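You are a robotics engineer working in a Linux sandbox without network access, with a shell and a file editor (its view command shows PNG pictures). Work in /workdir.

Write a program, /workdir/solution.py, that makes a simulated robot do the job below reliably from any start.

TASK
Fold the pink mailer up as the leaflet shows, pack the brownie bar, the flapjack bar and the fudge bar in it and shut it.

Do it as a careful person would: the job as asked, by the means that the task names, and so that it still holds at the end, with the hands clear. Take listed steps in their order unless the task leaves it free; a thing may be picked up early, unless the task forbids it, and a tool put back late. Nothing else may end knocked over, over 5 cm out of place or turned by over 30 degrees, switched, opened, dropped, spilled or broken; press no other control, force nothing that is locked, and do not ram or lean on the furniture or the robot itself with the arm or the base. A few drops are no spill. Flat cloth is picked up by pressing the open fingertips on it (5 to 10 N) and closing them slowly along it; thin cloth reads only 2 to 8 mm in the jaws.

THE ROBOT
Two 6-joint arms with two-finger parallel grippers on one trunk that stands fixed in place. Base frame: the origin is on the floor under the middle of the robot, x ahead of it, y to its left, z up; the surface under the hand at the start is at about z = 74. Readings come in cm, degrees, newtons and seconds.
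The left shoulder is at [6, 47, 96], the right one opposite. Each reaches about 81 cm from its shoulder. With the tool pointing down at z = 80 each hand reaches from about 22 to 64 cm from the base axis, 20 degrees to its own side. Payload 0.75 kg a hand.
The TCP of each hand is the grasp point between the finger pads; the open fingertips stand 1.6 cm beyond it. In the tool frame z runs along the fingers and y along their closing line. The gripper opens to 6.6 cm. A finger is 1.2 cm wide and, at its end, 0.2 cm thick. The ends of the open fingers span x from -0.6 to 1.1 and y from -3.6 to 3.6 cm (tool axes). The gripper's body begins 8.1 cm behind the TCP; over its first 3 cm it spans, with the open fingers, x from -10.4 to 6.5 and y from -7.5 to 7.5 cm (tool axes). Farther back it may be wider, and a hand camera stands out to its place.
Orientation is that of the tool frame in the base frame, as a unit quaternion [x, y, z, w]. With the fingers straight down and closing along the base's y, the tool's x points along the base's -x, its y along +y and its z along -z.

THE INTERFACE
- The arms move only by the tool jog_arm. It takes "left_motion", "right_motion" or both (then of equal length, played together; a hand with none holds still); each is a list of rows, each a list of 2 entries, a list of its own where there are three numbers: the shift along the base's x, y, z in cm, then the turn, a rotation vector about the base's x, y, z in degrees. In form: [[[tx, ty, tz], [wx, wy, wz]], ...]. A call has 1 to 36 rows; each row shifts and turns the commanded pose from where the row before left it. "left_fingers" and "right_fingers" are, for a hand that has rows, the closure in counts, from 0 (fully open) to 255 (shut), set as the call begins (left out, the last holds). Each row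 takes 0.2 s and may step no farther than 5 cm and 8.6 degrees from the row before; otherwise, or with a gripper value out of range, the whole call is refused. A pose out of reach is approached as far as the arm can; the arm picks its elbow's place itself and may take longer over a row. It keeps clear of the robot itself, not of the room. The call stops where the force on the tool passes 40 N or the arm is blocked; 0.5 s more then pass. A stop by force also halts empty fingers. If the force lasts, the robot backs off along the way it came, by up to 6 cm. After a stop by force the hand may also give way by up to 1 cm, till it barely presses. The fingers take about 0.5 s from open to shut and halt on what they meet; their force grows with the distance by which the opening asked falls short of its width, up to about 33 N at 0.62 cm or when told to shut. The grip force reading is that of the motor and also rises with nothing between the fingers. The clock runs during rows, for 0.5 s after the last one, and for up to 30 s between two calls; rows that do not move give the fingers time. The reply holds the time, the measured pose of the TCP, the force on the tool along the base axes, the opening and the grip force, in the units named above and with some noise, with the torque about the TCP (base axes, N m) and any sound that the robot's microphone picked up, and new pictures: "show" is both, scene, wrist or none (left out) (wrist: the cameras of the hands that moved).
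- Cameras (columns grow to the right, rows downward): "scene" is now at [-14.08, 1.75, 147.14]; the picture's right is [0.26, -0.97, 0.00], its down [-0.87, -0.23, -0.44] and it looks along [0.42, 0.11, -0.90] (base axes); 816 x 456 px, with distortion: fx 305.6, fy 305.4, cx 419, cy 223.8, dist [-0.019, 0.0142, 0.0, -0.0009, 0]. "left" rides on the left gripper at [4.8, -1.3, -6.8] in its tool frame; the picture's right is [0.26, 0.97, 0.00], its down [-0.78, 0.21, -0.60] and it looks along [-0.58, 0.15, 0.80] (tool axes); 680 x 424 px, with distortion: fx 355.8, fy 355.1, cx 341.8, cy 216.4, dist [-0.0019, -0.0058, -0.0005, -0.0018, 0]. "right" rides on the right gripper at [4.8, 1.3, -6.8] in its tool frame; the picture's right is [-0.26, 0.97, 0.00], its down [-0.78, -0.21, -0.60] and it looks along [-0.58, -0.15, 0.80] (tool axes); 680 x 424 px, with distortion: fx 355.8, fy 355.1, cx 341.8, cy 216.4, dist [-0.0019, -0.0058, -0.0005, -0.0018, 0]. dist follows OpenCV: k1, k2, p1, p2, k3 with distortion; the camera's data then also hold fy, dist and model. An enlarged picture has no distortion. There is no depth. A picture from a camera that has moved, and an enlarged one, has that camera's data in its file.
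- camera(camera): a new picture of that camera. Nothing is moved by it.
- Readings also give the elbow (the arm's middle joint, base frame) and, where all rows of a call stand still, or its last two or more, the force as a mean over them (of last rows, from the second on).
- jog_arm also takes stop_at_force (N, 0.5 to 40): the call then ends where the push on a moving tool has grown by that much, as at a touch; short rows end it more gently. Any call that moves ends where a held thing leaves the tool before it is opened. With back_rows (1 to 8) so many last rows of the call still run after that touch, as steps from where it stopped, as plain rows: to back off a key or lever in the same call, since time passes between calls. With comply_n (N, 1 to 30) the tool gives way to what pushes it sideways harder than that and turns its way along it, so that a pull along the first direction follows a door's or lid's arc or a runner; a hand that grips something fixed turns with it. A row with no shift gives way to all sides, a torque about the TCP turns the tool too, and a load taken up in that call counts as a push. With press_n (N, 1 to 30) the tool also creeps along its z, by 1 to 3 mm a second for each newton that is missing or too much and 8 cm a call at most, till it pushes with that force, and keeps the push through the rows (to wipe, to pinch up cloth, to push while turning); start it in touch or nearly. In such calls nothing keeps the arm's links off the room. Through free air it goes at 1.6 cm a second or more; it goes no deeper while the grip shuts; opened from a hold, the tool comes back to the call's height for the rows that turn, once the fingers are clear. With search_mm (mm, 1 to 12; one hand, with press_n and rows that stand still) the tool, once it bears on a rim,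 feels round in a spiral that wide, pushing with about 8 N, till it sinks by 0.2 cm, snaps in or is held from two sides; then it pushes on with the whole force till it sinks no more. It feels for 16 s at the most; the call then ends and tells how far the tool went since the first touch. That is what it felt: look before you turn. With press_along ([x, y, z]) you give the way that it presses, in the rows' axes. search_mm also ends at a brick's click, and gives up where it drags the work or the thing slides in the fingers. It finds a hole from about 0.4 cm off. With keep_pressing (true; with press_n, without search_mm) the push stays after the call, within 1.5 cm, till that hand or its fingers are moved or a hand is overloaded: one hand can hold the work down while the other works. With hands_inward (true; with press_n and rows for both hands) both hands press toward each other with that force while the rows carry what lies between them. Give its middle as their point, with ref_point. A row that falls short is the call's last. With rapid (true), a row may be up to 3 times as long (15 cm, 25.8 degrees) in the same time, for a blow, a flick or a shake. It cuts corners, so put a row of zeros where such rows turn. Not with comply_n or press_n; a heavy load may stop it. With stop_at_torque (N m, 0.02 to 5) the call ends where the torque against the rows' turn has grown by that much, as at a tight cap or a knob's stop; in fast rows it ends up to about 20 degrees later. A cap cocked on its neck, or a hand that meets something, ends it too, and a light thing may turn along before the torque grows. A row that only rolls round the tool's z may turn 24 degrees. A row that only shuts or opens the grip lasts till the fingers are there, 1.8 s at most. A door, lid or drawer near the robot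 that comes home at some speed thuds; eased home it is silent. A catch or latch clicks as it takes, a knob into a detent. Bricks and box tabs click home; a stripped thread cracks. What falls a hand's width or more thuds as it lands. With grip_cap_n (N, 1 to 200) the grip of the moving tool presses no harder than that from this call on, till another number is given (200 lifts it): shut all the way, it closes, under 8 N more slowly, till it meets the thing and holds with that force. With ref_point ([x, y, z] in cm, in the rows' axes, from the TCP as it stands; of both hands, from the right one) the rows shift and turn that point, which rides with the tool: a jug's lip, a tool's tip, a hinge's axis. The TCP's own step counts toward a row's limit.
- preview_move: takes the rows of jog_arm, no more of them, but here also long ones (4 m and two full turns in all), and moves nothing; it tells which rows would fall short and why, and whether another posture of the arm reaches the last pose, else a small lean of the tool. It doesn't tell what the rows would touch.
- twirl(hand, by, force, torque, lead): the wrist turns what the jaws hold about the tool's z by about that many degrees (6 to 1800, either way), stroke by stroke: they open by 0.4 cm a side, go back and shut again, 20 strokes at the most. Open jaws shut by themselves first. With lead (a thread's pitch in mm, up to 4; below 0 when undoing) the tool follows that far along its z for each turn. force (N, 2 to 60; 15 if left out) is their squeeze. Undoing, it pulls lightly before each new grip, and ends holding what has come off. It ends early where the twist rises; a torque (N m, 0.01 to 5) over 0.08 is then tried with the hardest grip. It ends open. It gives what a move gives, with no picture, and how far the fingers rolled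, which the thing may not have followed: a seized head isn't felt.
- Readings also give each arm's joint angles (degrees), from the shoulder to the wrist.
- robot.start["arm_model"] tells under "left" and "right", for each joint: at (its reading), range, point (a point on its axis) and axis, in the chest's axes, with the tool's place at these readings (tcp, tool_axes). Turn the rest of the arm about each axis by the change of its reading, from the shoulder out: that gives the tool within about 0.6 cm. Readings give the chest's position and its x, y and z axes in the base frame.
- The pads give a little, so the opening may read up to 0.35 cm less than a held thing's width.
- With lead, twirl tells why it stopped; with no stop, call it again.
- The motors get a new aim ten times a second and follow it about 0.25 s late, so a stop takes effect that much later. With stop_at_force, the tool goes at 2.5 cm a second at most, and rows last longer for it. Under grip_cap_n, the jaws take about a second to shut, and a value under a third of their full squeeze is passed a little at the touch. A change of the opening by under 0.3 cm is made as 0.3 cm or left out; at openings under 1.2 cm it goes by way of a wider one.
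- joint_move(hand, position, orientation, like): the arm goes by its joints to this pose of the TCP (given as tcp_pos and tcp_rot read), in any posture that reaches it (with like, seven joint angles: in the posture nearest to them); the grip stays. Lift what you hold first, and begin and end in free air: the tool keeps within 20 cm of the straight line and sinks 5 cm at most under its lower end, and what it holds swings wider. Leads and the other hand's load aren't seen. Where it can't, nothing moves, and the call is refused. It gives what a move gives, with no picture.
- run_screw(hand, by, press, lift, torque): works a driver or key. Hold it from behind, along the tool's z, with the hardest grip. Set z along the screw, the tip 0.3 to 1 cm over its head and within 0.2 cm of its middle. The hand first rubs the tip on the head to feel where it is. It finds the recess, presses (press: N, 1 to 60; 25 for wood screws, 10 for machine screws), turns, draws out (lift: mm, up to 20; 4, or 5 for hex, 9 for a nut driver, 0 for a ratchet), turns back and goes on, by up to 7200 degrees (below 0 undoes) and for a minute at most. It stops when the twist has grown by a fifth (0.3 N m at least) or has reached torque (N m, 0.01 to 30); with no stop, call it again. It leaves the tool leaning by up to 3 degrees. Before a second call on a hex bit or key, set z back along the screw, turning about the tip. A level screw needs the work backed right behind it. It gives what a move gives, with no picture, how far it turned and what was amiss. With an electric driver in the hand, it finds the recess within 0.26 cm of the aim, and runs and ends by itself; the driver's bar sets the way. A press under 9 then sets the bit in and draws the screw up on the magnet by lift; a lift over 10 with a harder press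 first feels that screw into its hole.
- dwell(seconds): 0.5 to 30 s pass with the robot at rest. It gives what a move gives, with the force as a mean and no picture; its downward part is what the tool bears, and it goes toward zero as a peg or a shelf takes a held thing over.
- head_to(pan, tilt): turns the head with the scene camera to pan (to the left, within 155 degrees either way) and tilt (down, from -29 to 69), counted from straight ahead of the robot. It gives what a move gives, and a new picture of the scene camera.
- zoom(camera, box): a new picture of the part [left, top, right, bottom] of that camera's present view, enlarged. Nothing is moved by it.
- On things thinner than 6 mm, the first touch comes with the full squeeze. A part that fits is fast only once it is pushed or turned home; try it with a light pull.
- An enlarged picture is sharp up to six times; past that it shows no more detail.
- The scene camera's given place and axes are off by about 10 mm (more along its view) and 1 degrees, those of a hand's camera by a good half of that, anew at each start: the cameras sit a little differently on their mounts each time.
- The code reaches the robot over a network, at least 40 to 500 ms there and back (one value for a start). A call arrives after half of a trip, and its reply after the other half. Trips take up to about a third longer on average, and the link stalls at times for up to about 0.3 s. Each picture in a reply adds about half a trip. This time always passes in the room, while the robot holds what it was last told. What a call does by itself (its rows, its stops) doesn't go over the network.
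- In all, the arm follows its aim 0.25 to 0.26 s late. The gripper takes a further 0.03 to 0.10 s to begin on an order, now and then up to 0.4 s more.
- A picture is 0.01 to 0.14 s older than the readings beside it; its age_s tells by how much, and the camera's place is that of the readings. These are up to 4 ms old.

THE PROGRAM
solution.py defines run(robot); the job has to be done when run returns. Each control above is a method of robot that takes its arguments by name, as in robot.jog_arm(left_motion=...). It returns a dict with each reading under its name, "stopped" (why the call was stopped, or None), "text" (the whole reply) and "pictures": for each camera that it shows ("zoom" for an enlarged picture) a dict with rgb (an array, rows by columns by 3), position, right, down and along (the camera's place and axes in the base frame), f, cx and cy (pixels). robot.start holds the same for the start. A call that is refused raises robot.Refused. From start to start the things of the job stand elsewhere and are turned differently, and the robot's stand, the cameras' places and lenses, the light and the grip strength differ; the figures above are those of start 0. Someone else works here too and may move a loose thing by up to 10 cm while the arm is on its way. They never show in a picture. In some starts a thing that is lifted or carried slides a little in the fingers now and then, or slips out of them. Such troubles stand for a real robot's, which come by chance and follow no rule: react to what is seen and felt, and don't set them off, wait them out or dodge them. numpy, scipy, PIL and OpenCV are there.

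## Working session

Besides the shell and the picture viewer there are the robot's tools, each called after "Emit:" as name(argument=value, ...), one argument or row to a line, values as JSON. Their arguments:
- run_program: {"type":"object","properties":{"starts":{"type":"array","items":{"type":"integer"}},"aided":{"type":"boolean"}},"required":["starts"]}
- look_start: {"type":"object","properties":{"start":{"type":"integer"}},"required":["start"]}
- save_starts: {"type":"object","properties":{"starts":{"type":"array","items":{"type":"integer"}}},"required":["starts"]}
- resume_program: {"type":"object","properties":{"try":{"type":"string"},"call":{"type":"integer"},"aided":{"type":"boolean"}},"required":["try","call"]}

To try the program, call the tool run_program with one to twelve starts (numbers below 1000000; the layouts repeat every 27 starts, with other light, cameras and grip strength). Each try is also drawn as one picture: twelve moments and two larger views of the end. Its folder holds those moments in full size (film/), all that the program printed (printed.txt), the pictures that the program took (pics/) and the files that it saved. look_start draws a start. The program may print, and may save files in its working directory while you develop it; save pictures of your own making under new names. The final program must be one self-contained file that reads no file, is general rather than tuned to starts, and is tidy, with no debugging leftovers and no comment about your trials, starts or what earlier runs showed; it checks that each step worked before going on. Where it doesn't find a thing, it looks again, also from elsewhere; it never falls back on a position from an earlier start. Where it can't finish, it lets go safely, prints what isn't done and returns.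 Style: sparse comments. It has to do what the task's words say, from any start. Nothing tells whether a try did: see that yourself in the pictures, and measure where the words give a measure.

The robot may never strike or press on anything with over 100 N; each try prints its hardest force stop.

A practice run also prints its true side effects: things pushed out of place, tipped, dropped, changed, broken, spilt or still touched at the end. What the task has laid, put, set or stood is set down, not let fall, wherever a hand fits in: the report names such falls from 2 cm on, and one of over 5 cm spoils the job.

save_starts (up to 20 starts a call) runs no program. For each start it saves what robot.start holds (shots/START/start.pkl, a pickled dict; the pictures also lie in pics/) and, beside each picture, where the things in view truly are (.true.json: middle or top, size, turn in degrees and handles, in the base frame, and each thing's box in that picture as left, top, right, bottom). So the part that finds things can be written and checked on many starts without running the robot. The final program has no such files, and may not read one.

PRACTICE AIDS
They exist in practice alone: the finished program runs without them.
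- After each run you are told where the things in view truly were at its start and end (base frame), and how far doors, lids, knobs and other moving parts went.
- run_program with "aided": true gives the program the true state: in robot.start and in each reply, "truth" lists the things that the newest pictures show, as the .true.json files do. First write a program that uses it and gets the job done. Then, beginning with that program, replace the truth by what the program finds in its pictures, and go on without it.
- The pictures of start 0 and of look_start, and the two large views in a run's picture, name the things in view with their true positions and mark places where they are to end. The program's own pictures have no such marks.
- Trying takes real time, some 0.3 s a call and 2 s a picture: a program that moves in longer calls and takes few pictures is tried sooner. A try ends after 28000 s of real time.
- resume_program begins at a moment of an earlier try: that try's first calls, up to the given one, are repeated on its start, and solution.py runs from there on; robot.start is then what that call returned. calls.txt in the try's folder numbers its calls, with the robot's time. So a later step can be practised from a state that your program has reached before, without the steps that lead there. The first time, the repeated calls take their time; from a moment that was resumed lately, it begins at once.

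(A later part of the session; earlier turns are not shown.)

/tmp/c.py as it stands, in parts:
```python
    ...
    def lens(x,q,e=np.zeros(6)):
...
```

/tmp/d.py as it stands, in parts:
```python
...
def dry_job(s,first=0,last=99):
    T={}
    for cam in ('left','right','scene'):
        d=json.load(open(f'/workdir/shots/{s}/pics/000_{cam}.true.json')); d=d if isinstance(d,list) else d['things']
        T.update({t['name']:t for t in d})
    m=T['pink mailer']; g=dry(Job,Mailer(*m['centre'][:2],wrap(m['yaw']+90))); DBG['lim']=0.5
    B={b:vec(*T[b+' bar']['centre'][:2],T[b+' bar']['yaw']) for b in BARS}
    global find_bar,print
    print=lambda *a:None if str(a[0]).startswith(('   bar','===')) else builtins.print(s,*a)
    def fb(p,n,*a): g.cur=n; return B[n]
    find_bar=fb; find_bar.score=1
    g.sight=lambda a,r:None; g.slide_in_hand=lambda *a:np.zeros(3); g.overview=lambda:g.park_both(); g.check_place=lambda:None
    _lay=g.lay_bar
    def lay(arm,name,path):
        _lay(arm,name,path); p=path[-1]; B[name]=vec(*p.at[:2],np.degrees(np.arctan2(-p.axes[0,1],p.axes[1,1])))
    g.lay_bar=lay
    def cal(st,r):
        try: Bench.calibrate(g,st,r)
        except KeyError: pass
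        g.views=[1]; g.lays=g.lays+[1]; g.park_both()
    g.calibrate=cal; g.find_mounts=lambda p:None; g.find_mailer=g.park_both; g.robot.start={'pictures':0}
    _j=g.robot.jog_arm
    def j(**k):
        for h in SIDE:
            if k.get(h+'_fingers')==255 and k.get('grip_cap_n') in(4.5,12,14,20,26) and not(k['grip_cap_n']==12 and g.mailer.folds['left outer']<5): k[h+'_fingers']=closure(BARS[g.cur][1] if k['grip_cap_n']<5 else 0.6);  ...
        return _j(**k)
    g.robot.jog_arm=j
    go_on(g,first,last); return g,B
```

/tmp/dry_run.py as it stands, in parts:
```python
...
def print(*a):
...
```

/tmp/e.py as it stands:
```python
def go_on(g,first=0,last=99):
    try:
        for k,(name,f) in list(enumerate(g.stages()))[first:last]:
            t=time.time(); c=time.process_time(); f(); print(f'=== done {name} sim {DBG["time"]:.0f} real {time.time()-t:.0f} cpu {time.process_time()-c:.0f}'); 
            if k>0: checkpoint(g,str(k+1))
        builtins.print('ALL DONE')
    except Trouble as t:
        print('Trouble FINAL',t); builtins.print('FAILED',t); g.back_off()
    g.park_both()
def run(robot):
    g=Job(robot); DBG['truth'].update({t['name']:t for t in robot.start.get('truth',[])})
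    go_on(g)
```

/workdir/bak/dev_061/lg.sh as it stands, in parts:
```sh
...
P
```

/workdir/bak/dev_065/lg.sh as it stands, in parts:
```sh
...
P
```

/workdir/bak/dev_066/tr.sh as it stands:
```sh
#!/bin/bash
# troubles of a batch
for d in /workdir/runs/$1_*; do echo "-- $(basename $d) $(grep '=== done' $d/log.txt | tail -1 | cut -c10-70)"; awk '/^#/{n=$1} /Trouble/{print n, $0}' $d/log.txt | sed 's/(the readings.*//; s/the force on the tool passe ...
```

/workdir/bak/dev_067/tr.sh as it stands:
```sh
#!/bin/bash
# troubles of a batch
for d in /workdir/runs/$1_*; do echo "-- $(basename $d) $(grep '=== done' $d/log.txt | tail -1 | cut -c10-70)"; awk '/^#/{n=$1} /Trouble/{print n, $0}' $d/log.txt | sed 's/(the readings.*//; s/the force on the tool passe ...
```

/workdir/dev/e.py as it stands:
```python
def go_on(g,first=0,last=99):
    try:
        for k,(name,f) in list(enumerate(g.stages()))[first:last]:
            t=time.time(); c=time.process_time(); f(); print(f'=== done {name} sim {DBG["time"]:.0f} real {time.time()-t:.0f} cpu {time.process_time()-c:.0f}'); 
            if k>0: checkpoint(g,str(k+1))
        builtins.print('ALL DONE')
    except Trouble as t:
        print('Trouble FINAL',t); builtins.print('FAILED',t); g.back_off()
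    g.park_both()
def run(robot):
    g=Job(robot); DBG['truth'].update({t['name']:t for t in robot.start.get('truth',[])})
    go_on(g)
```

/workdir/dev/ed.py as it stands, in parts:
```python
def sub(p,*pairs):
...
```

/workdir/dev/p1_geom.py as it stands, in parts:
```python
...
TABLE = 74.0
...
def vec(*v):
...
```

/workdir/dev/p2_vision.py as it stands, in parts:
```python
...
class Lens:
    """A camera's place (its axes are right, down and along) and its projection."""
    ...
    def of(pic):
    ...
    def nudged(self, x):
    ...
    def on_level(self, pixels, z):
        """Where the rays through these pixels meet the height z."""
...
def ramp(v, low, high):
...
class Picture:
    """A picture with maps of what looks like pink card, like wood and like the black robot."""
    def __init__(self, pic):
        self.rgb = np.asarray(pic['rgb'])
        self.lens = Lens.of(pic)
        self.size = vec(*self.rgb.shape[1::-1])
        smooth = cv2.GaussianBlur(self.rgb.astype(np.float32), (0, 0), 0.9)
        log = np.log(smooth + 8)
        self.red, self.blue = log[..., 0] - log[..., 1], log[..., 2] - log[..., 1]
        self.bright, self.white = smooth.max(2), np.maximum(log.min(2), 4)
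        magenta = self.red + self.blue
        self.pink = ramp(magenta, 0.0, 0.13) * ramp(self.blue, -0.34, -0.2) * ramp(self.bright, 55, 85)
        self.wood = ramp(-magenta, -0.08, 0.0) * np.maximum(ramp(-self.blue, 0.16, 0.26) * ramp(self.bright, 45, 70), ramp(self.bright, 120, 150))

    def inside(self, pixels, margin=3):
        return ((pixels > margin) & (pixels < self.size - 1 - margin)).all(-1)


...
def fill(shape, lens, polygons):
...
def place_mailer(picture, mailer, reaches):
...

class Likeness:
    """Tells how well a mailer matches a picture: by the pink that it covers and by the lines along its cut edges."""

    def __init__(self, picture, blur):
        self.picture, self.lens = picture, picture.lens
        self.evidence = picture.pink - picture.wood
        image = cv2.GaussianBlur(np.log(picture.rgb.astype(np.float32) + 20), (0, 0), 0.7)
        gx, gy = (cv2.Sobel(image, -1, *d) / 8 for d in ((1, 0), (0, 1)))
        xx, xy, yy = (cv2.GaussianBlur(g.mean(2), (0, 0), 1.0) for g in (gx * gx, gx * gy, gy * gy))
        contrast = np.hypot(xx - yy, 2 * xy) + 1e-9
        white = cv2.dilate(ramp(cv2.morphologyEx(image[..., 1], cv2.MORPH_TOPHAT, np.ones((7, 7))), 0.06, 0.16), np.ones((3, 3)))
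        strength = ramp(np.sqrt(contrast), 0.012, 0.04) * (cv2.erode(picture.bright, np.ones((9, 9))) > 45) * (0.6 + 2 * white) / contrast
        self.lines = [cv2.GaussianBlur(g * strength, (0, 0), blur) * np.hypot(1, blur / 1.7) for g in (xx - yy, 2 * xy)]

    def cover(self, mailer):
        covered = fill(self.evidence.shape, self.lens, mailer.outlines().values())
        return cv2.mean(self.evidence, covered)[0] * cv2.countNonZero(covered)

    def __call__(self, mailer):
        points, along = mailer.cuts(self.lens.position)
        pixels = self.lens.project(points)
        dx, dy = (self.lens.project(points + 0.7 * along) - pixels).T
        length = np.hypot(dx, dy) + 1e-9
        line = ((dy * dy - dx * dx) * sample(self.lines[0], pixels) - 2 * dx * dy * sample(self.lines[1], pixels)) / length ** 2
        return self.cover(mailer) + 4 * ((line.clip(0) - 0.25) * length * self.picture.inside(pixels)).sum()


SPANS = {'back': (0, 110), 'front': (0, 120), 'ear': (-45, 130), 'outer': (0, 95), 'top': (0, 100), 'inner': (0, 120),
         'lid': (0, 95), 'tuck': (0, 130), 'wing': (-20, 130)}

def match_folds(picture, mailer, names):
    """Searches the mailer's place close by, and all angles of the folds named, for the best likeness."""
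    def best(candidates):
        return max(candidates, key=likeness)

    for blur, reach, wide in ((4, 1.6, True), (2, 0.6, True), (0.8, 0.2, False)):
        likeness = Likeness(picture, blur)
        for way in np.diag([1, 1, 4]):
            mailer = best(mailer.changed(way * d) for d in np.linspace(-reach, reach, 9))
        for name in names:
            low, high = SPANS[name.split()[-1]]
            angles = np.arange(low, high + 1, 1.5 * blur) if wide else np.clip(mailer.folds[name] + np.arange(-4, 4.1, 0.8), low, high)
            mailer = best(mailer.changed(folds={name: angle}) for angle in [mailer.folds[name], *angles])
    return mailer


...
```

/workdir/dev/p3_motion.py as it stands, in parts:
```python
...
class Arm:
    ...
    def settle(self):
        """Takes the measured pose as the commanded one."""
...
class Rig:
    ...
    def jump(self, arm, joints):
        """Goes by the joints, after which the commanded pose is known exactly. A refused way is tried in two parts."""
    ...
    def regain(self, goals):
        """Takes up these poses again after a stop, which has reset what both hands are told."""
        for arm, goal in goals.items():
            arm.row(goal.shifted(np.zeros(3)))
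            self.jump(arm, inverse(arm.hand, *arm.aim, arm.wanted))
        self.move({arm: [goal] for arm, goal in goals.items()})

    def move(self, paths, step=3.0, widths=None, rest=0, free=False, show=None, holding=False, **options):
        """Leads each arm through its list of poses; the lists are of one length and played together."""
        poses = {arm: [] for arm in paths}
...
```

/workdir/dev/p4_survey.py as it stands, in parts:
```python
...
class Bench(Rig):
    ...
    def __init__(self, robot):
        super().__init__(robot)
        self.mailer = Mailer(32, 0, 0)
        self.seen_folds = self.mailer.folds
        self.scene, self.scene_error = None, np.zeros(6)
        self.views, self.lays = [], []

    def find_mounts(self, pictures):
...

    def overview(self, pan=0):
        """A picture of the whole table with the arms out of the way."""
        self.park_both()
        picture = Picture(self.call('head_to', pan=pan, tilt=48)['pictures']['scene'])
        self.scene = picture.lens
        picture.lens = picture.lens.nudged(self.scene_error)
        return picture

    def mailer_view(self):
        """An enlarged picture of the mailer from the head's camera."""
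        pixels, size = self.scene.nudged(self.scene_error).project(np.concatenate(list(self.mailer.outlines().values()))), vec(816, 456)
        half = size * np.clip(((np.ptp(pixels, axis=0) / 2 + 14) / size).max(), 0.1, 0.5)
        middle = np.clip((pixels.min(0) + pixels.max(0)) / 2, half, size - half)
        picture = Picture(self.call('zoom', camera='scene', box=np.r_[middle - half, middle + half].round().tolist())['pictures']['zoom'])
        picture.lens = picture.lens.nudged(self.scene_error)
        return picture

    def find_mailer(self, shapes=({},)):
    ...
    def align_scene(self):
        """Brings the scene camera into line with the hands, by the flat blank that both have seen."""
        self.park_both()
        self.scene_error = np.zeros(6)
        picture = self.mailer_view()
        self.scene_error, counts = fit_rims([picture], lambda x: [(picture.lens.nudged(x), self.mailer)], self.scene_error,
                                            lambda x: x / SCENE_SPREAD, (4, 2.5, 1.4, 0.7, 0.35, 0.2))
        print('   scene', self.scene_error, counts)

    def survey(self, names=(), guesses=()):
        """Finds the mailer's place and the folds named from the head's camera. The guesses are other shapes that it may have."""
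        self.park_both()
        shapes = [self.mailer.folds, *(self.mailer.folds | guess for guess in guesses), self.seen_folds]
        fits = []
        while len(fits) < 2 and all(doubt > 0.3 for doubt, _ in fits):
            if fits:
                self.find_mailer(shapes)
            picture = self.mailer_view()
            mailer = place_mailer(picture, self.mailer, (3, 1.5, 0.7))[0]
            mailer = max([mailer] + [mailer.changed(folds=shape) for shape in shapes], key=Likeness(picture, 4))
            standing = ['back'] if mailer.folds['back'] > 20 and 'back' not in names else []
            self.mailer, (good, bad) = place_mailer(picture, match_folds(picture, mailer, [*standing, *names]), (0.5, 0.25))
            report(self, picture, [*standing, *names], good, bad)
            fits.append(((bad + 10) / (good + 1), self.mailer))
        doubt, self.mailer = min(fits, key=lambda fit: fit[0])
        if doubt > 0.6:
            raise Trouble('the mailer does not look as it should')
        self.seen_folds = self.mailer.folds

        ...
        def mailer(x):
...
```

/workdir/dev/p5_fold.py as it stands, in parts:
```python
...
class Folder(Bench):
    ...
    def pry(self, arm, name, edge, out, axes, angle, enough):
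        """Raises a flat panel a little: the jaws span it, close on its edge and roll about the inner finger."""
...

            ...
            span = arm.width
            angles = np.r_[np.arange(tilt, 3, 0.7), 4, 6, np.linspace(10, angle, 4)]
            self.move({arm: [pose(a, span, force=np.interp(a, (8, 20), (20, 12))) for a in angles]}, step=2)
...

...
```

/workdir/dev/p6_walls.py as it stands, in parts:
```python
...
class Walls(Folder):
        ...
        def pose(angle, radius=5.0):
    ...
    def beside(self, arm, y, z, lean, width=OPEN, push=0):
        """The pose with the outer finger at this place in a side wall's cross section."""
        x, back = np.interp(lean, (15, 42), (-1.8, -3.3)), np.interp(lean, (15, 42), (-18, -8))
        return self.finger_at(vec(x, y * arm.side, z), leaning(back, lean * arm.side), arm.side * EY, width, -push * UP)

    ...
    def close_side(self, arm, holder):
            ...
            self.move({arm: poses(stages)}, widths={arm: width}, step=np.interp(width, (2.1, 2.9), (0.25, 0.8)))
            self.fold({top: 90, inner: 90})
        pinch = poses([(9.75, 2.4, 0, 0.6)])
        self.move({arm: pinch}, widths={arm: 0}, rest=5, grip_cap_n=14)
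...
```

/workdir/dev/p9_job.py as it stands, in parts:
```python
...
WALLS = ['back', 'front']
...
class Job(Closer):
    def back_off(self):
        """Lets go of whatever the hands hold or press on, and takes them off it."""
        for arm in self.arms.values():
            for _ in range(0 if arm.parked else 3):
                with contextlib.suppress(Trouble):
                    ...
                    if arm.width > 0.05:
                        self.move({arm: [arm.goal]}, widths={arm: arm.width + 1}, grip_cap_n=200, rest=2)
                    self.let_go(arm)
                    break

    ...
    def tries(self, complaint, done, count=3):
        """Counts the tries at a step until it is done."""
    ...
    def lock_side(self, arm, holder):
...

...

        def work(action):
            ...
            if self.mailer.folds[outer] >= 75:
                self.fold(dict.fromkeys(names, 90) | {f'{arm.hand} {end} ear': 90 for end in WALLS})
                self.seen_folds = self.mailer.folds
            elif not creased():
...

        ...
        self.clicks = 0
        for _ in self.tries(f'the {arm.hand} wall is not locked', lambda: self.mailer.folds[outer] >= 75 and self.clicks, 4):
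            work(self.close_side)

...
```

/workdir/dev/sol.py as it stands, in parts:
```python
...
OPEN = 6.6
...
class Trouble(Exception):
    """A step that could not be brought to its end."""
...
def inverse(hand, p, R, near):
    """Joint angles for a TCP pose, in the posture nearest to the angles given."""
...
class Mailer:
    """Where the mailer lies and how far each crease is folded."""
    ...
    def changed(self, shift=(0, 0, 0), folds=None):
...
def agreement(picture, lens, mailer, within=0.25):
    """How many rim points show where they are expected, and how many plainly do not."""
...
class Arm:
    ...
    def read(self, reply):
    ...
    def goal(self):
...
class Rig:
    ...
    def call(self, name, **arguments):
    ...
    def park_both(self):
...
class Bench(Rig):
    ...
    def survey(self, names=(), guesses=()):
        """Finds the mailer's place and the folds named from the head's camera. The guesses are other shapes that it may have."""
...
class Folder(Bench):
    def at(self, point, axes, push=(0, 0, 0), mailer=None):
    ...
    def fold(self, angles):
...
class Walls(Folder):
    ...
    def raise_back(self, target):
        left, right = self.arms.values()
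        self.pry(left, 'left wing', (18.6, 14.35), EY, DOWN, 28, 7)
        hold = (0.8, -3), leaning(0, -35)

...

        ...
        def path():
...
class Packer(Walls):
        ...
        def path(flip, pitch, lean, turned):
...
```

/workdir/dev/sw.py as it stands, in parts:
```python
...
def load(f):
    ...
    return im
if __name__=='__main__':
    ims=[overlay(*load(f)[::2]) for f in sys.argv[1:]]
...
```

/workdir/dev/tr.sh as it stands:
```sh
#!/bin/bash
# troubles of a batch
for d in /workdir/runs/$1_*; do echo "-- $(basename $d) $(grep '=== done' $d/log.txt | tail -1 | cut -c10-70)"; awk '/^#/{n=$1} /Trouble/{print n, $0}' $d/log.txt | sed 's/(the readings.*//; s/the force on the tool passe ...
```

```bash
cd /workdir; dev/tr.sh 067 6; cat dev/ed.py; ls runs/067_start29 | head -80 | tr '\n' ' '; ls runs/067_start29/pics | head -30 | tr '\n' ' '
```

```text
-- 067_start28 shutting the lid sim 1376 real 444 cpu 6
      1 #42 Trouble: stopped in row 11 (left hand): the held thing left the tool; the commanded pose is now the measur
-- 067_start29 packing the flapjack bar sim 975 real 63 cpu 2
      1 #378 Trouble: stopped in row 11 (right hand): the held thing left the tool; the commanded pose is now the meas
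      1 #474 Trouble FINAL the mailer does not look as it should
-- 067_start31 the left side wall sim 744 real 217 cpu 5
      1 #335 Trouble: it found no way there; nothing moved
      1 #345 Trouble FINAL the mailer does not look as it should
-- 067_start33 shutting the lid sim 1138 real 426 cpu 6
-- 067_start36 shutting the lid sim 1296 real 429 cpu 6
-- 067_start37 packing the flapjack bar sim 928 real 54 cpu 2
      1 #385 Trouble: the fudge bar has moved
      2 #498 Trouble: the right hand does not reach [ 60.4 -19.8  69.9]
      1 #516 Trouble FINAL the right wing is not folded in
-- 067_start41 shutting the lid sim 1152 real 463 cpu 11
-- 067_start42 shutting the lid sim 1222 real 514 cpu 8
-- 067_start44 shutting the lid sim 1165 real 380 cpu 9
      1 #52 Trouble: the brownie bar has moved
-- 067_start45 shutting the lid sim 1141 real 419 cpu 6
-- 067_start46 turning the ears in sim 594 real 267 cpu 8
      1 #291 Trouble: stopped in row 3 (left hand):  at 42 N 
      1 #431 Trouble FINAL the left wall is not locked
-- 067_start49 shutting the lid sim 1136 real 376 cpu 6
def sub(p,*pairs):
    p='/workdir/dev/'+p if '/' not in p else p
    s=open(p).read()
    for a,b in zip(pairs[::2],pairs[1::2]):
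        assert s.count(a)==1,(p,a,s.count(a))
        s=s.replace(a,b)
    open(p,'w').write(s)
128_fit_left.png 129_fit_left.png 134_fit_left.png 140_fit_left.png 159_fit_left.png 160_fit_left.png 165_fit_left.png 166_fit_left.png 171_fit_left.png 174_fit_left.png 254_fit_left.png 255_fit_left.png 260_fit_left.png 266_fit_left.png 305_fit_right.png 306_fit_right.png 311_fit_right.png 317_fit_right.png calls.txt ck_2.pkl ck_3.pkl ck_4.pkl ck_5.pkl ck_6.pkl ck_7.pkl ck_8.pkl ck_9.pkl ck_b.pkl ck_c.pkl ck_gl.pkl ck_gr.pkl ck_k.pkl film film.png log.txt pics printed.txt solution.py sw_063.pkl sw_073.pkl sw_083.pkl sw_156.pkl sw_184.pkl sw_195.pkl sw_209.pkl sw_223.pkl sw_238.pkl sw_251.pkl sw_275.pkl sw_302.pkl sw_326.pkl sw_353.pkl sw_382.pkl sw_413.pkl sw_424.pkl sw_442.pkl sw_461.pkl sw_463.pkl sw_472.pkl sw_474.pkl 000_left.json 000_left.png 000_right.json 000_right.png 000_scene.json 000_scene.png 003_scene.json 003_scene.png 008_left.json 008_left.png 008_right.json 008_right.png 014_left.json 014_left.png 014_right.json 014_right.png 020_left.json 020_left.png 020_right.json 020_right.png 025_zoom.json 025_zoom.png 026_scene.json 026_scene.png 028_right.json 028_right.png 030_right.json 030_right.png 043_scene.json 043_scene.png 
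```

```bash
cd /workdir; for s in 29 37; do dev/lg.sh 14 067_start$s 'survey|Trouble|##'; done
```

```text
/workdir/runs/067_start29
 survey [42.43 0.41 -0.58] off [0.33 0.11 0.42] (173, 40) B:91 Lid:0 T:36
#442 zoom ## [[42.2, 0.4] 0] T=67 lt=88 lw=97
 survey [42.49 0.54 0.39] off [0.29 0.14 0.39] (178, 42) B:92 Lid:1 lw:98
#461 zoom ## [[42.2, 0.4] -1] T=67 rt=88 lw=97 rw=97
 survey [42.54 0.44 -0.34] off [0.34 0.04 0.66] (143, 77) B:85 Lid:1 rw:96
#462 head ## [[42.2, 0.4] -1] T=67 rt=88 lw=97 rw=97
#463 zoom ## [[42.2, 0.4] -1] T=67 rt=88 lw=97 rw=97
 survey [42.56 0.44 -0.38] off [0.36 0.04 0.62] (151, 76) B:85 Lid:1 rw:95
#472 zoom ## [[40.9, 0.6] 0] T=67 rt=88 lw=97 rw=97
 survey [41.24 0.67 -0.03] off [0.34 0.07 -0.03] (135, 80) B:84
#473 head ## [[40.9, 0.6] 0] T=67 rt=88 lw=97 rw=97
#474 zoom ## [[40.9, 0.6] 0] T=67 rt=88 lw=97 rw=97
 survey [41.23 0.66 0.09] off [0.33 0.06 0.09] (135, 78) B:85
Trouble FINAL the mailer does not look as it should
/workdir/runs/067_start37
 survey [41.35 1.08 -3.63] off [-0.15 0.18 0.37] (139, 64) B:0 Lid:0 rw:79
Trouble: the right hand does not reach [60.4 -19.8 69.9]
#503 zoom ## [[41.6, 0.9] -4] T=76 rt=88 lw=96 rw=97
 survey [41.42 1.12 -3.87] off [-0.18 0.22 0.13] (158, 64) Lid:0 rw:80
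#504 head ## [[41.6, 0.9] -4] T=76 rt=88 lw=96 rw=97
#505 zoom ## [[41.6, 0.9] -4] T=76 rt=88 lw=96 rw=97
 survey [41.42 1.12 -3.77] off [-0.18 0.22 0.23] (158, 65) Lid:0 rw:79
Trouble: the right hand does not reach [60.4 -19.8 69.9]
#514 zoom ## [[41.6, 0.9] -4] T=76 rt=88 lw=96 rw=97
 survey [41.46 1.1 -4.07] off [-0.14 0.2 -0.07] (157, 67) Lid:0 rw:80
#515 head ## [[41.6, 0.9] -4] T=76 rt=88 lw=96 rw=97
#516 zoom ## [[41.6, 0.9] -4] T=76 rt=88 lw=96 rw=97
 survey [41.46 1.1 -4] off [-0.14 0.2 -0] (157, 68) Lid:0 rw:80
Trouble FINAL the right wing is not folded in
```

```bash
cd /workdir; dev/py dev/sw.py runs/067_start29/sw_472.pkl runs/067_start37/sw_503.pkl runs/067_start29/sw_063.pkl runs/067_start37/sw_4*.pkl 2>&1 | tail -1; ls runs/067_start37/sw_*; dev/py dev/sw.py runs/067_start29/sw_472.pkl runs/067_start37/sw_503.pkl; cat dev/py
```

```text
runs/067_start37/sw_063.pkl
runs/067_start37/sw_074.pkl
runs/067_start37/sw_085.pkl
runs/067_start37/sw_095.pkl
runs/067_start37/sw_105.pkl
runs/067_start37/sw_178.pkl
runs/067_start37/sw_206.pkl
runs/067_start37/sw_220.pkl
runs/067_start37/sw_233.pkl
runs/067_start37/sw_248.pkl
runs/067_start37/sw_261.pkl
runs/067_start37/sw_285.pkl
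runs/067_start37/sw_310.pkl
runs/067_start37/sw_334.pkl
runs/067_start37/sw_364.pkl
runs/067_start37/sw_390.pkl
runs/067_start37/sw_422.pkl
runs/067_start37/sw_433.pkl
runs/067_start37/sw_444.pkl
runs/067_start37/sw_455.pkl
runs/067_start37/sw_473.pkl
runs/067_start37/sw_492.pkl
runs/067_start37/sw_494.pkl
runs/067_start37/sw_503.pkl
runs/067_start37/sw_505.pkl
runs/067_start37/sw_514.pkl
runs/067_start37/sw_516.pkl
#!/bin/bash
PYTHONPATH=/workdir/dev:$PYTHONPATH exec python3 "$@"
```

View /tmp/m.png

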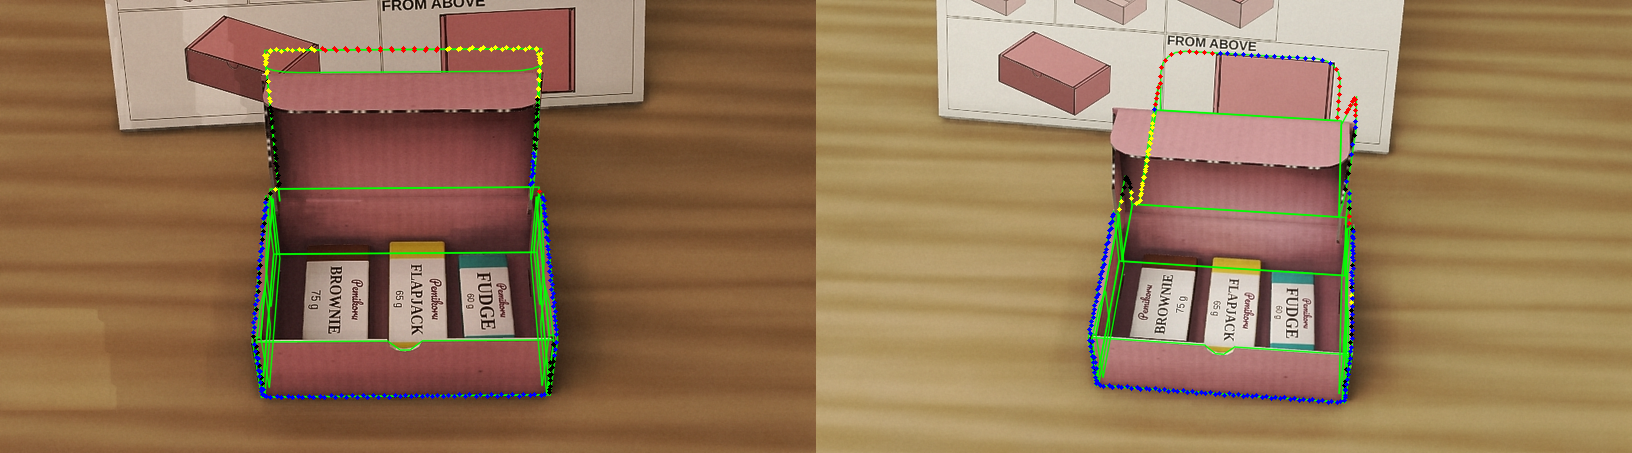

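```bash
cd /workdir; dev/lg.sh 400 067_start31 | awk '/^#32[4-9]|^#33|^#34|Trouble|refused/' | cut -c1-190; dev/lg.sh 600 067_start46 | awk '/^#28[3-9]|^#29[0-2]/' | cut -c1-190; grep -h "left the tool" runs/06[5-7]_*/log.txt | grep '^#' | sed 's/ \+/ /g' | cut -c1-150 | wc -l
```

```text
#33 l [13.51 43.44 9.38] e[-0.02 0.15 -0.03] F[0 -0 -6] w5.09/0
#326 zoom ## [[40.6, 0.4] 0] lfe=90 lbe=90 lo=90 lt=88 li=93 rt=36 ri=12
#329 l [-1.06 4.95 2.6] e[0.14 -0.05 0.1] F[-6 8 3] w0.00/26 | r [-3.55 -16.4 5.32] e[-0.25 0.05 -0.02] F[-5 -3 5] w4.61/0
#330 l [-1.05 5.02 0.06] e[0.15 0.02 -0.04] F[-2 3 18] w0.00/26
#331 jog_ (l F19) | r [-3.21 -8.58 6.25] e[0.09 -0.22 -0.11] F[0 -2 -7] w4.61/0
#332 jog_ (l F18) | r [-2.5 -7.47 5.01] e[-0.2 0.05 0.04] F[-6 -8 3] w4.61/0
#333 jog_ (l F19) | r [-1.86 -7.62 3.64] e[-0.06 0.16 0.16] F[-4 -8 4] w3.82/1
#334 jog_ (l F18) | r [-1.79 -8.13 1.44] e[0.01 0.09 0.24] F[-5 -8 4] w2.98/0
#335 jog_ (l F4) | r [-1.98 -8.5 1.88] e[-0.18 1.57 -0.82] F[-0 -3 0] w2.10/0 STOP stopped in row 6 (right hand): the held thing left the tool; the commanded pose is now the
 !! refused right [57 40 89 -26 44 73] [56 40 88 -26 45 73]
Trouble: it found no way there; nothing moved
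#336 l [-1.05 4.89 0.2] e[0.01 -0.16 0.14] F[-0 -1 -6] w0.00/26
#337 l [-4.61 5.66 10.57] e[0.44 -0.58 1.18] F[7 -10 -3] w0.00/26
#338 r [-1.97 -8.49 1.9] e[-0.17 0.29 0.44] F[-1 -3 1] w2.10/1
#339 r [-1.93 -8.38 1.9] e[-0.13 0.4 0.44] F[-0 -0 1] w3.10/0
#340 r [-7.37 -8.38 11.18] e[-0.41 0.41 0.57] F[6 11 -3] w3.12/1
#343 zoom ## [[43.2, -32.7, 81.4] 5 t88] F=88 B=88 lfe=90 rfe=89 rbe=89 lo=90 lt=88 li=93 ro=49 rt=57 ri=34
#344 head ## [[43.2, -32.7, 81.4] 5 t88] F=88 B=88 lfe=90 rfe=89 rbe=89 lo=90 lt=88 li=93 ro=49 rt=57 ri=34
#345 zoom ## [[43.2, -32.7, 81.4] 5 t88] F=88 B=88 lfe=90 rfe=89 rbe=89 lo=90 lt=88 li=93 ro=49 rt=57 ri=34
Trouble FINAL the mailer does not look as it should
#283 zoom ## [[41.5, 0.1] -5] lfe=92 lt=34 li=11 lw=19
#286 l [-3.15 16.31 5.31] e[0.15 -0.15 -0.03] F[-6 3 5] w4.60/0 | r [-1.23 -4.97 2.84] e[-0.03 0.03 0.34] F[-4 -7 3] w0.00/26
#287 r [-1.13 -4.86 0.13] e[0.07 0.14 0.03] F[-2 -2 19] w0.00/26
#288 l [-3.1 8.97 6.04] e[0.2 0.61 -0.33] F[-3 4 -4] w4.60/0 (r F21)
#289 l [-2.34 7.41 5.6] e[-0.04 -0.11 0.63] F[-12 13 11] w4.69/3 (r F21)
#290 l [-1.65 7.03 5.78] e[0.15 -0.74 2.3] F[-16 17 26] w4.22/14 (r F24)
#291 l [-1.3 6.77 5.81] e[0.5 -1.45 4.61] F[8 -7 -0] w4.66/5 (r F8) STOP stopped in row 3 (left hand): the force on the tool passed its limit at 42 N (the readings
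#292 l [-1.39 7.04 6.03] e[-0.09 0.27 0.22] F[3 0 -6] w4.12/2
78
```

```bash
cd /workdir; cat > /tmp/a.py <<'E'
from ed import sub
sub('p1_geom.py',"""    def inside(self, pixels, margin=3):""","""    def disregard(self, polygons):
        self.telling = fill(self.pink.shape, self.lens, polygons) == 0
        self.pink = self.pink * self.telling

    def inside(self, pixels, margin=3):""") if 'def inside' in open('/workdir/dev/p1_geom.py').read() else None
E
grep -n "def inside\|class Picture\|class Likeness" dev/p*.py
cat > /tmp/a.py <<'E'
from ed import sub
sub('p2_vision.py',"""    def inside(self, pixels, margin=3):""","""    def disregard(self, polygons):
        self.telling = fill(self.pink.shape, self.lens, polygons) == 0
        self.pink = self.pink * self.telling

    def inside(self, pixels, margin=3):""",
"""        self.size = vec(*self.rgb.shape[1::-1])
""","""        self.size = vec(*self.rgb.shape[1::-1])
        self.telling = True
""",
"""        strength = ramp(np.sqrt(contrast), 0.012, 0.04) * (cv2.erode(picture.bright, np.ones((9, 9))) > 45) * (0.6 + 2 * white) / contrast
""","""        telling = picture.telling & (cv2.erode(picture.bright, np.ones((9, 9))) > 45)
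        strength = ramp(np.sqrt(contrast), 0.012, 0.04) * telling * (0.6 + 2 * white) / contrast
""",
'''def match_folds(picture, mailer, names):
    """Searches the mailer's place close by, and all angles of the folds named, for the best likeness."""''',
'''def match_folds(picture, mailer, names, nearly=()):
    """Searches all angles of the folds named for the best likeness; the place and the folds known nearly only close by."""''',
"""        for name in names:
            low, high = SPANS[name.split()[-1]]
            angles = np.arange(low, high + 1, 1.5 * blur) if wide else np.clip(mailer.folds[name] + np.arange(-4, 4.1, 0.8), low, high)
""","""        for name in (*nearly, *names):
            low, high = SPANS[name.split()[-1]]
            angles = np.clip(mailer.folds[name] + np.arange(-4, 4.1, 0.8), low, high)
            if wide and name in names:
                angles = np.arange(low, high + 1, 1.5 * blur)
""")
sub('p4_survey.py',"""        self.views, self.lays = [], []
""","""        self.views, self.lays, self.decoys = [], [], []
""",
'''    def overview(self, pan=0):
        """A picture of the whole table with the arms out of the way."""
        self.park_both()
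        picture = Picture(self.call('head_to', pan=pan, tilt=48)['pictures']['scene'])
        self.scene = picture.lens
        picture.lens = picture.lens.nudged(self.scene_error)
        return picture
''','''    def from_head(self, pic):
        picture = Picture(pic)
        picture.lens = picture.lens.nudged(self.scene_error)
        picture.disregard(self.decoys)
        return picture

    def overview(self, pan=0):
        """A picture of the whole table with the arms out of the way."""
        self.park_both()
        pic = self.call('head_to', pan=pan, tilt=48)['pictures']['scene']
        self.scene = Lens.of(pic)
        return self.from_head(pic)
''',
"""        picture = Picture(self.call('zoom', camera='scene', box=np.r_[middle - half, middle + half].round().tolist())['pictures']['zoom'])
        picture.lens = picture.lens.nudged(self.scene_error)
        return picture
""","""        return self.from_head(self.call('zoom', camera='scene', box=np.r_[middle - half, middle + half].round().tolist())['pictures']['zoom'])
""",
"""        self.scene_error = np.zeros(6)
        picture = self.mailer_view()""","""        self.scene_error, self.decoys = np.zeros(6), []
        picture = self.mailer_view()""",
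"""        print('   scene', self.scene_error, counts)
""","""        self.decoys = pink_beyond(self.overview(), self.mailer)
        print('   scene', self.scene_error, counts, len(self.decoys))
""",
"""            standing = ['back'] if mailer.folds['back'] > 20 and 'back' not in names else []
            self.mailer, (good, bad) = place_mailer(picture, match_folds(picture, mailer, [*standing, *names]), (0.5, 0.25))
""","""            standing = ['back'] if mailer.folds['back'] > 20 and mailer.folds['right outer'] < 75 and 'back' not in names else []
            self.mailer, (good, bad) = place_mailer(picture, match_folds(picture, mailer, names, standing), (0.5, 0.25))
""")
sub('p2_vision.py',"""class Likeness:""",'''def pink_beyond(picture, mailer):
    """The outlines of what is pink behind the work area, as the leaflet's drawings are, cast on the table."""
    blank = cv2.dilate(fill(picture.pink.shape, picture.lens, mailer.outlines().values()), np.ones((7, 7)))
    others = cv2.dilate(np.uint8((picture.pink > 0.4) & (picture.wood < 0.6) & (blank == 0)), np.ones((3, 3)))
    outlines = [picture.lens.on_level(c, TABLE) for c in cv2.findContours(others, cv2.RETR_EXTERNAL, cv2.CHAIN_APPROX_SIMPLE)[0]]
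    return [outline for outline in outlines if outline[:, 0].min() > 57]


class Likeness:''')
E
dev/py /tmp/a.py; dev/build.sh /tmp/e.py; grep -n "head" runs/067_start29/log.txt | head -5; cat runs/067_start29/pics/043_scene.json
```

```text
dev/p2_vision.py:48:class Picture:
dev/p2_vision.py:63:    def inside(self, pixels, margin=3):
dev/p2_vision.py:175:class Likeness:
1:#3 t5 head
14:#21 t37 head
30:#34 t63 head
46:#48 t95 head
62:#62 t128 head
{"position": [-11.8, 0.0, 149.37], "right": [-0.0002, -1.0, 0.0], "down": [-0.7424, 0.0001, -0.6699], "along": [0.6699, -0.0001, -0.7424], "f": 351.9, "cx": 419.0, "cy": 223.8, "fy": 351.6, "dist": [-0.019, 0.0142, 0.0, -0.0009, 0], "model": "radial", "age_s": 0.028}
```

```bash
cd /workdir; cat > dev/t_decoy.py <<'E'
import sys,glob,json,re,pickle,types,os
from multiprocessing import Pool
import sol
from sw import *
from PIL import Image
m_=sys.modules['sol_dbg']=sol
sol.report=lambda *a:None
SH={'B':'back','F':'front','Lid':'lid','T':'tuck','lw':'left wing','rw':'right wing'}
def one(d):
    if not os.path.exists(d+'/ck_9.pkl'): return ''
    g,_=pickle.load(open(d+'/ck_b.pkl','rb'))
    j=json.load(open(d+'/pics/003_scene.json')); j['rgb']=np.array(Image.open(d+'/pics/003_scene.png'))[...,:3]
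    g.decoys=[]; p=g.from_head(j); dec=pink_beyond(p,g.lays[0])
    log=open(d+'/log.txt').read(); log=log[log.index('=== checkpoint 9'):]
    out=[d[-11:]+f' dec{len(dec)}']
    g.park_both=lambda:None; g.find_mailer=lambda s:None
    prev=None; first=True
    for n,tr,names in re.findall(r'#(\d+) t\d+ zoom\n +## ([^\n]*)\n +survey.*?\(\d+, \d+\)([^\n]*)',log):
        names=[SH[k] for k in re.findall(r'(\w+):',names) if k!='B']
        pic,t,m=load(f'{d}/sw_{int(n):03d}.pkl')
        if t.folds['lid']>20: break
        pic.disregard(dec); g.mailer_view=lambda:pic
        if first: g.mailer=m.changed(folds={'back':90,'front':90,'lid':0}); g.seen_folds=g.mailer.folds; first=False
        g.mailer=Mailer(m.x+0.5,m.y-0.4,m.yaw+1,g.mailer.folds)
        if 'tuck' in names: g.fold({'tuck':70})
        for w in names:
            if 'wing' in w: g.fold({w:92})
        try: g.survey(names); e=''
        except Trouble: e='TROUBLE'
        a=agreement(pic,pic.lens,g.mailer,0.25)
        out.append(f"{a[1]/a[0]:.2f}"+''.join(f" {k[0]}{k[-1]}{g.mailer.folds[k]:.0f}/{t.folds[k]:.0f}" for k in names)+e)
        if 'tuck' in names: g.fold({'tuck':66}); g.seen_folds=g.mailer.folds
    return ' | '.join(out)
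if __name__=='__main__':
    for r in Pool(8).imap(one,sorted(glob.glob('/workdir/runs/06[67]_*'))):
        if r: print(r)
E
nproc; time dev/py dev/t_decoy.py 2>&1 | tail -30
```

```text
2
066_start11 dec12 | 0.00 ld0/0 | 0.00 ld1/0 tk46/0 | 0.00 ld3/2 lg97/97 | 0.00 ld4/2 rg100/97 | 0.00
066_start20 dec11 | 0.00 ld0/0 | 0.00 ld3/0 tk44/0 | 0.00 ld1/1 lg99/98 | 0.00 ld3/2 rg97/97 | 0.00
066_start21 dec12 | 0.00 ld0/0 | 0.00 ld1/0 tk47/0 | 0.01 ld3/2 lg98/97 | 0.00 ld3/2 rg102/102 | 0.01
066_start23 dec10 | 0.00 ld0/0 | 0.02 ld0/0 tk48/0 | 0.00 ld0/0 lg100/99 | 0.04 ld0/0 rg98/99 | 0.01
066_start25 dec13 | 0.00 ld0/0 | 0.00 ld0/0 tk75/0 | 0.00 ld2/0 lg99/98 | 0.00 ld3/1 rg98/98 | 0.00
066_start26 dec11 | 0.01 ld0/0 | 0.01 ld1/0 tk47/0 | 0.00 ld2/-0 lg100/98 | 0.00 ld3/2 rg98/98 | 0.00
/066_start3 dec12 | 0.03 ld0/1 | 0.04 ld3/1 tk44/0 | 0.00 ld3/2 lg99/97 | 0.00 ld3/2 rg93/102 | 0.04
/066_start7 dec12 | 0.00 ld0/0 | 0.00 ld2/0 tk68/0 | 0.00 ld3/2 lg98/97 | 0.01 ld3/2 rg97/98 | 0.00
067_start28 dec12 | 0.00 ld0/0 | 0.01 ld1/0 tk47/0 | 0.00 ld2/1 lg98/98 | 0.00 ld3/2 rg102/102 | 0.00
067_start29 dec11 | 0.00 ld1/0 | 0.00 ld2/0 tk47/0 | 0.00 ld3/2 lg98/97 | 0.00 ld3/1 rg98/97 | 0.00 ld3/1 rg98/97 | 0.00 | 0.00
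067_start33 dec12 | 0.00 ld0/1 | 0.00 ld3/1 tk63/0 | 0.00 ld3/2 lg101/102 | 0.00 ld2/2 rg102/102 | 0.00
067_start36 dec13 | 0.05 ld1/0 | 0.07 ld2/0 tk46/0 | 0.01 ld3/2 lg100/98 | 0.01 ld3/2 rg102/102 | 0.00
067_start37 dec11 | 0.01 ld0/0 | 0.00 ld1/0 tk72/0 | 0.01 ld1/0 tk78/0 | 0.02 ld2/0 tk78/0 | 0.06 ld2/0 lg99/97 | 0.02 ld2/1 rg96/97 | 0.03 ld2/1 rg96/97 | 0.02 ld2/1 rg95/97 | 0.04 ld2/1 rg96/97 | 0.03 ld2/1 rg96/97 | 0.03 ld2/1 rg97/97
067_start41 dec12 | 0.00 ld0/0 | 0.01 ld3/0 tk43/0 | 0.01 ld3/2 lg97/97 | 0.01 ld3/2 rg101/102 | 0.01
067_start42 dec11 | 0.00 ld0/1 | 0.00 ld3/1 tk43/0 | 0.00 | 0.13 ld3/1 tk42/0 | 0.01 ld3/2 lg100/98 | 0.00 ld3/2 rg99/98
067_start44 dec15 | 0.01 ld0/0 | 0.00 ld3/0 tk43/-1 | 0.01 ld2/1 lg98/97 | 0.01 ld4/2 rg100/97 | 0.01 ld4/2 rg100/97 | 0.01 | 0.00
067_start45 dec17 | 0.02 ld0/0 | 0.01 ld3/0 tk46/0 | 0.00 ld3/2 lg101/102 | 0.00 ld3/2 rg101/102 | 0.00
067_start49 dec17 | 0.01 ld0/0 | 0.04 ld3/0 tk44/0 | 0.00 ld3/2 lg98/96 | 0.00 ld4/2 rg97/97 | 0.01
real	0m40.327s
user	1m13.164s
sys	0m4.645s
```

```bash
cd /workdir; cat > /tmp/a.py <<'E'
from ed import sub
sub('p3_motion.py',"""            self.jump(arm, inverse(arm.hand, *arm.aim, arm.wanted))
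""","""            try:
                self.jump(arm, inverse(arm.hand, *arm.aim, arm.wanted))
            except Trouble:
                arm.settle()
""")
sub('p9_job.py',"""        for arm in self.arms.values():
            for _ in range(0 if arm.parked else 3):""","""        for arm in sorted(self.arms.values(), key=lambda arm: -arm.width):
            for _ in range(0 if arm.parked else 3):""",
"""                        self.move({arm: [arm.goal]}, widths={arm: arm.width + 1}, grip_cap_n=200, rest=2)
""","""                        self.move({arm: [arm.goal]}, widths={arm: OPEN}, grip_cap_n=200, rest=2)
""",
"""                self.fold(dict.fromkeys(names, 90) | {f'{arm.hand} {end} ear': 90 for end in WALLS})
""","""                self.fold(dict.fromkeys(names + [f'{arm.hand} {end} ear' for end in WALLS] + ([] if first else WALLS), 90))
""")
sub('p5_fold.py',"""np.linspace(10, angle, 4)]""","""np.linspace(10, angle - 0.8 * max(self.mailer.folds[name], 0), 4)]""")
E
dev/py /tmp/a.py; cat > /tmp/b.py <<'E'
import glob,re,numpy as np
rows=[]
for d in sorted(glob.glob('/workdir/runs/06[67]_*')):
    L=open(d+'/log.txt').read().split('\n')
    for i,l in enumerate(L):
        m=re.search(r'\| ([lr]) \[([^\]]*)\] e\[([^\]]*)\] F\[([^\]]*)\] w4\.\d+/\d+$',l) or re.search(r'jog_ \| ([lr]) \[([^\]]*)\] e\[([^\]]*)\] F\[([^\]]*)\] w4\.\d+/\d+ \(',l)
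        if m:
            p=np.array(m[2].split(),float)
            if abs(abs(p[1])-8.6)<0.6 and abs(p[2]-6.2)<0.5 and p[0]<-2.7:
                o=[]
                for k in range(4):
                    mm=re.search(m[1]+r' \[([^\]]*)\] e\[([^\]]*)\] F\[([^\]]*)\] w([\d.]+)/(\d+)',L[i+k])
                    if mm:
                        e=np.array(mm[2].split(),float); s=1 if m[1]=='l' else -1
                        o.append(f"{s*e[1]:5.2f} {e[2]:5.2f} g{mm[5]:2}")
                print(d[-11:],m[1],' | '.join(o))
E
python3 /tmp/b.py
```

```text
/066_start1 l  0.06  0.05 g0  | -0.10  0.02 g0 
/066_start1 r  0.24 -0.18 g0  | -0.16  0.24 g0 
066_start11 l  0.30 -0.24 g1  |  0.07 -0.05 g0 
066_start11 r  0.24 -0.47 g0  |  0.04  0.16 g0 
066_start20 l  0.08  0.09 g0  | -0.05  0.03 g0 
066_start20 r  0.34 -0.23 g0  | -0.06  0.19 g0 
066_start21 l  0.30 -0.23 g0  |  0.05  0.01 g0 
066_start21 r  0.25 -0.23 g0  | -0.03 -0.01 g0 
066_start23 l  0.19 -0.11 g0  |  0.00  0.07 g0 
066_start23 r  0.21 -0.01 g0  | -0.09  0.11 g0 
066_start25 l  0.21 -0.03 g0  | -0.08  0.23 g0 
066_start25 l  0.25 -0.21 g0  | -0.03  0.01 g0 
066_start25 r  0.09  0.18 g0  | -0.13  0.12 g0 
066_start26 l  0.24 -0.07 g1  |  0.03  0.05 g0 
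066_start26 r  0.37  0.06 g0  |  0.12 -0.06 g1 
/066_start3 l  0.31 -0.13 g0  |  0.00 -0.02 g1 
/066_start3 r  0.21 -0.14 g0  | -0.05  0.12 g0 
/066_start4 l  0.24 -0.13 g0  | -0.10 -0.03 g0 
/066_start4 l  0.31 -0.02 g0  | -0.05  0.06 g0 
/066_start4 r  0.11 -0.12 g1  | -0.08  0.09 g0 
/066_start4 r  0.01 -0.11 g0  |  0.11 -0.08 g0 
/066_start7 l  0.11  0.04 g0  | -0.11  0.07 g0 
/066_start7 r  0.11 -0.24 g0  | -0.23  0.36 g1 
067_start28 l  0.07 -0.19 g0  | -0.08  0.04 g1  | -0.04  0.29 g2  | -0.11  0.32 g1 
067_start28 r  0.02 -0.20 g0  | -0.10  0.03 g0  | -0.08  0.32 g1  | -0.29  0.42 g0 
067_start29 l  0.14 -0.34 g0  | -0.08  0.07 g0  | -0.05  0.29 g0  | -0.17  0.33 g0 
067_start29 r  0.07 -0.24 g1  | -0.00 -0.18 g0  | -0.05  0.03 g0  | -0.05  0.17 g1 
067_start31 l  0.11 -0.01 g0  | -0.07  0.10 g1  | -0.10  0.31 g1  | -0.20  0.47 g1 
067_start31 r  0.22 -0.11 g0  | -0.05  0.04 g0  | -0.16  0.16 g1  | -0.09  0.24 g0 
067_start33 l  0.05 -0.10 g0  | -0.11  0.15 g1  | -0.12  0.21 g0  | -0.18  0.31 g0 
067_start33 r  0.20 -0.01 g0  | -0.12  0.09 g0  | -0.08  0.13 g0  | -0.11  0.23 g0 
067_start36 l  0.18 -0.17 g0  | -0.15  0.11 g0  | -0.10  0.18 g0  | -0.24  0.24 g0 
067_start36 r  0.19 -0.28 g0  | -0.14  0.14 g0  | -0.14  0.22 g0  | -0.25  0.31 g0 
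067_start37 l  0.29 -0.21 g0  |  0.20 -0.04 g1  |  0.16  0.19 g2  |  0.06  0.28 g2 
067_start37 r  0.45 -0.36 g1  | -0.00  0.19 g1  |  0.03  0.43 g0  | -0.06  0.47 g0 
067_start41 l  0.24 -0.23 g0  | -0.03  0.35 g1  | -0.07  0.38 g0  | -0.15  0.45 g1 
067_start41 r  0.17 -0.30 g0  | -0.14  0.37 g0  | -0.15  0.45 g0  | -0.24  0.70 g0 
067_start42 l  0.19 -0.26 g0  |  0.02 -0.01 g0  | -0.01  0.03 g1  | -0.07  0.13 g1 
067_start42 r  0.16 -0.10 g0  | -0.04  0.08 g0  | -0.05  0.24 g0  | -0.02  0.31 g0 
067_start44 l  0.22 -0.28 g0  | -0.02  0.04 g0  |  0.07  0.01 g0  | -0.10  0.22 g1 
067_start44 r  0.21 -0.07 g0  |  0.00  0.07 g1  |  0.02  0.14 g0  |  0.06  0.27 g0 
067_start45 l  0.14 -0.39 g0  | -0.06 -0.02 g0  | -0.18  0.19 g0  | -0.29  0.32 g0 
067_start45 r  0.25 -0.26 g0  | -0.21  0.09 g0  | -0.11  0.06 g0  | -0.15  0.24 g0 
067_start46 l  0.61 -0.33 g0  | -0.11  0.63 g3  | -0.74  2.30 g14 | -1.45  4.61 g5 
067_start46 l  0.25 -0.13 g0  | -0.02 -0.03 g0  | -0.06  0.22 g0  | -0.06  0.30 g1 
067_start46 l  0.46 -0.27 g0  | -0.05  0.05 g0  | -0.08  0.42 g0  | -0.15  0.48 g0 
067_start46 l  0.33 -0.35 g0  | -0.07  0.07 g1  | -0.04  0.27 g1  | -0.13  0.22 g1 
067_start49 l -0.07 -0.10 g0  | -0.13  0.05 g1  | -0.08  0.26 g1  | -0.16  0.33 g1 
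067_start49 r  0.33 -0.28 g0  | -0.13  0.29 g0  | -0.08  0.40 g1  | -0.15  0.60 g1 
```

```bash
cd /workdir; cat dev/dry.sh; cat > /tmp/a.py <<'E'
from ed import sub
sub('p6_walls.py',"""        x, back = np.interp(lean, (15, 42), (-1.8, -3.3)), np.interp(lean, (15, 42), (-18, -8))
""","""        x, back = np.interp(lean, (5, 24, 42), (-1.8, -2.9, -3.2)), np.interp(y, (13, 20), (-18, -8))
""",
"""            self.fold({top: 90, inner: 90})
""","""            if arm.pose.at[2] > arm.goal.at[2] + 1.3:
                raise Trouble(f'the {inner} wall jams')
            self.fold({top: 90, inner: 90})
""")
sub('p9_job.py',"""        for _ in self.tries(f'the {arm.hand} wall is not locked', lambda: self.mailer.folds[outer] >= 75 and self.clicks, 4):
""","""        for n in self.tries(f'the {arm.hand} wall is not locked', lambda: self.mailer.folds[outer] >= 75 and self.clicks, 5):
            if n in (2, 4) and self.mailer.folds[outer] < 75:
                work(self.crease_side)
""")
sub('/workdir/dev/d.py',"g.check_place=lambda:None","g.check_place=lambda:None; g.inspect_lid=lambda a:None")
E
dev/py /tmp/a.py; cp dev/d.py /tmp/d.py; dev/build.sh /tmp/e.py; dev/dry.sh 'dry_job(26)' 2>&1 | grep -i "side\|Trouble\|DONE\|Error\|FAILED" | cut -c1-200 | head -50
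```

```text
#!/bin/bash
# dev/dry.sh 'python code using dry(...)': runs solution.py's classes offline
cd /workdir; dev/build.sh /tmp/e.py; (cat solution.py; echo; echo "checkpoint=lambda g,n:builtins.print('==',n)"; echo "$1") > /tmp/dry_run.py; cd /tmp; python3 /tmp/dry_run.py
NameError: name 'dry_job' is not defined
```

```bash
cd /workdir; dev/dry.sh "$(cat dev/d.py)
dry_job(26)" 2>&1 | grep -i "side\|Trouble\|DONE\|Error\|FAILED" | cut -c1-200 | head -50
```

```text
26    near l rows close_side<attempt<work B90  SINGULAR
26    near l rows close_side<attempt<work B90 rail/other=-0.4
26    near l rows close_side<attempt<work B90 rail/other=-0.2
26    near l rows close_side<attempt<work B90 rail/other=0.3
26    near l rows withdraw<close_side<attempt B90 rail/other=0.3
26    near r rows close_side<attempt<work B90  SINGULAR
26    near r rows close_side<attempt<work B90 rail/other=-0.4
26    near r rows close_side<attempt<work B90 rail/other=-0.2
26    near r rows close_side<attempt<work B90 rail/other=0.3
26    near r rows withdraw<close_side<attempt B90 rail/other=0.3
ALL DONE
```

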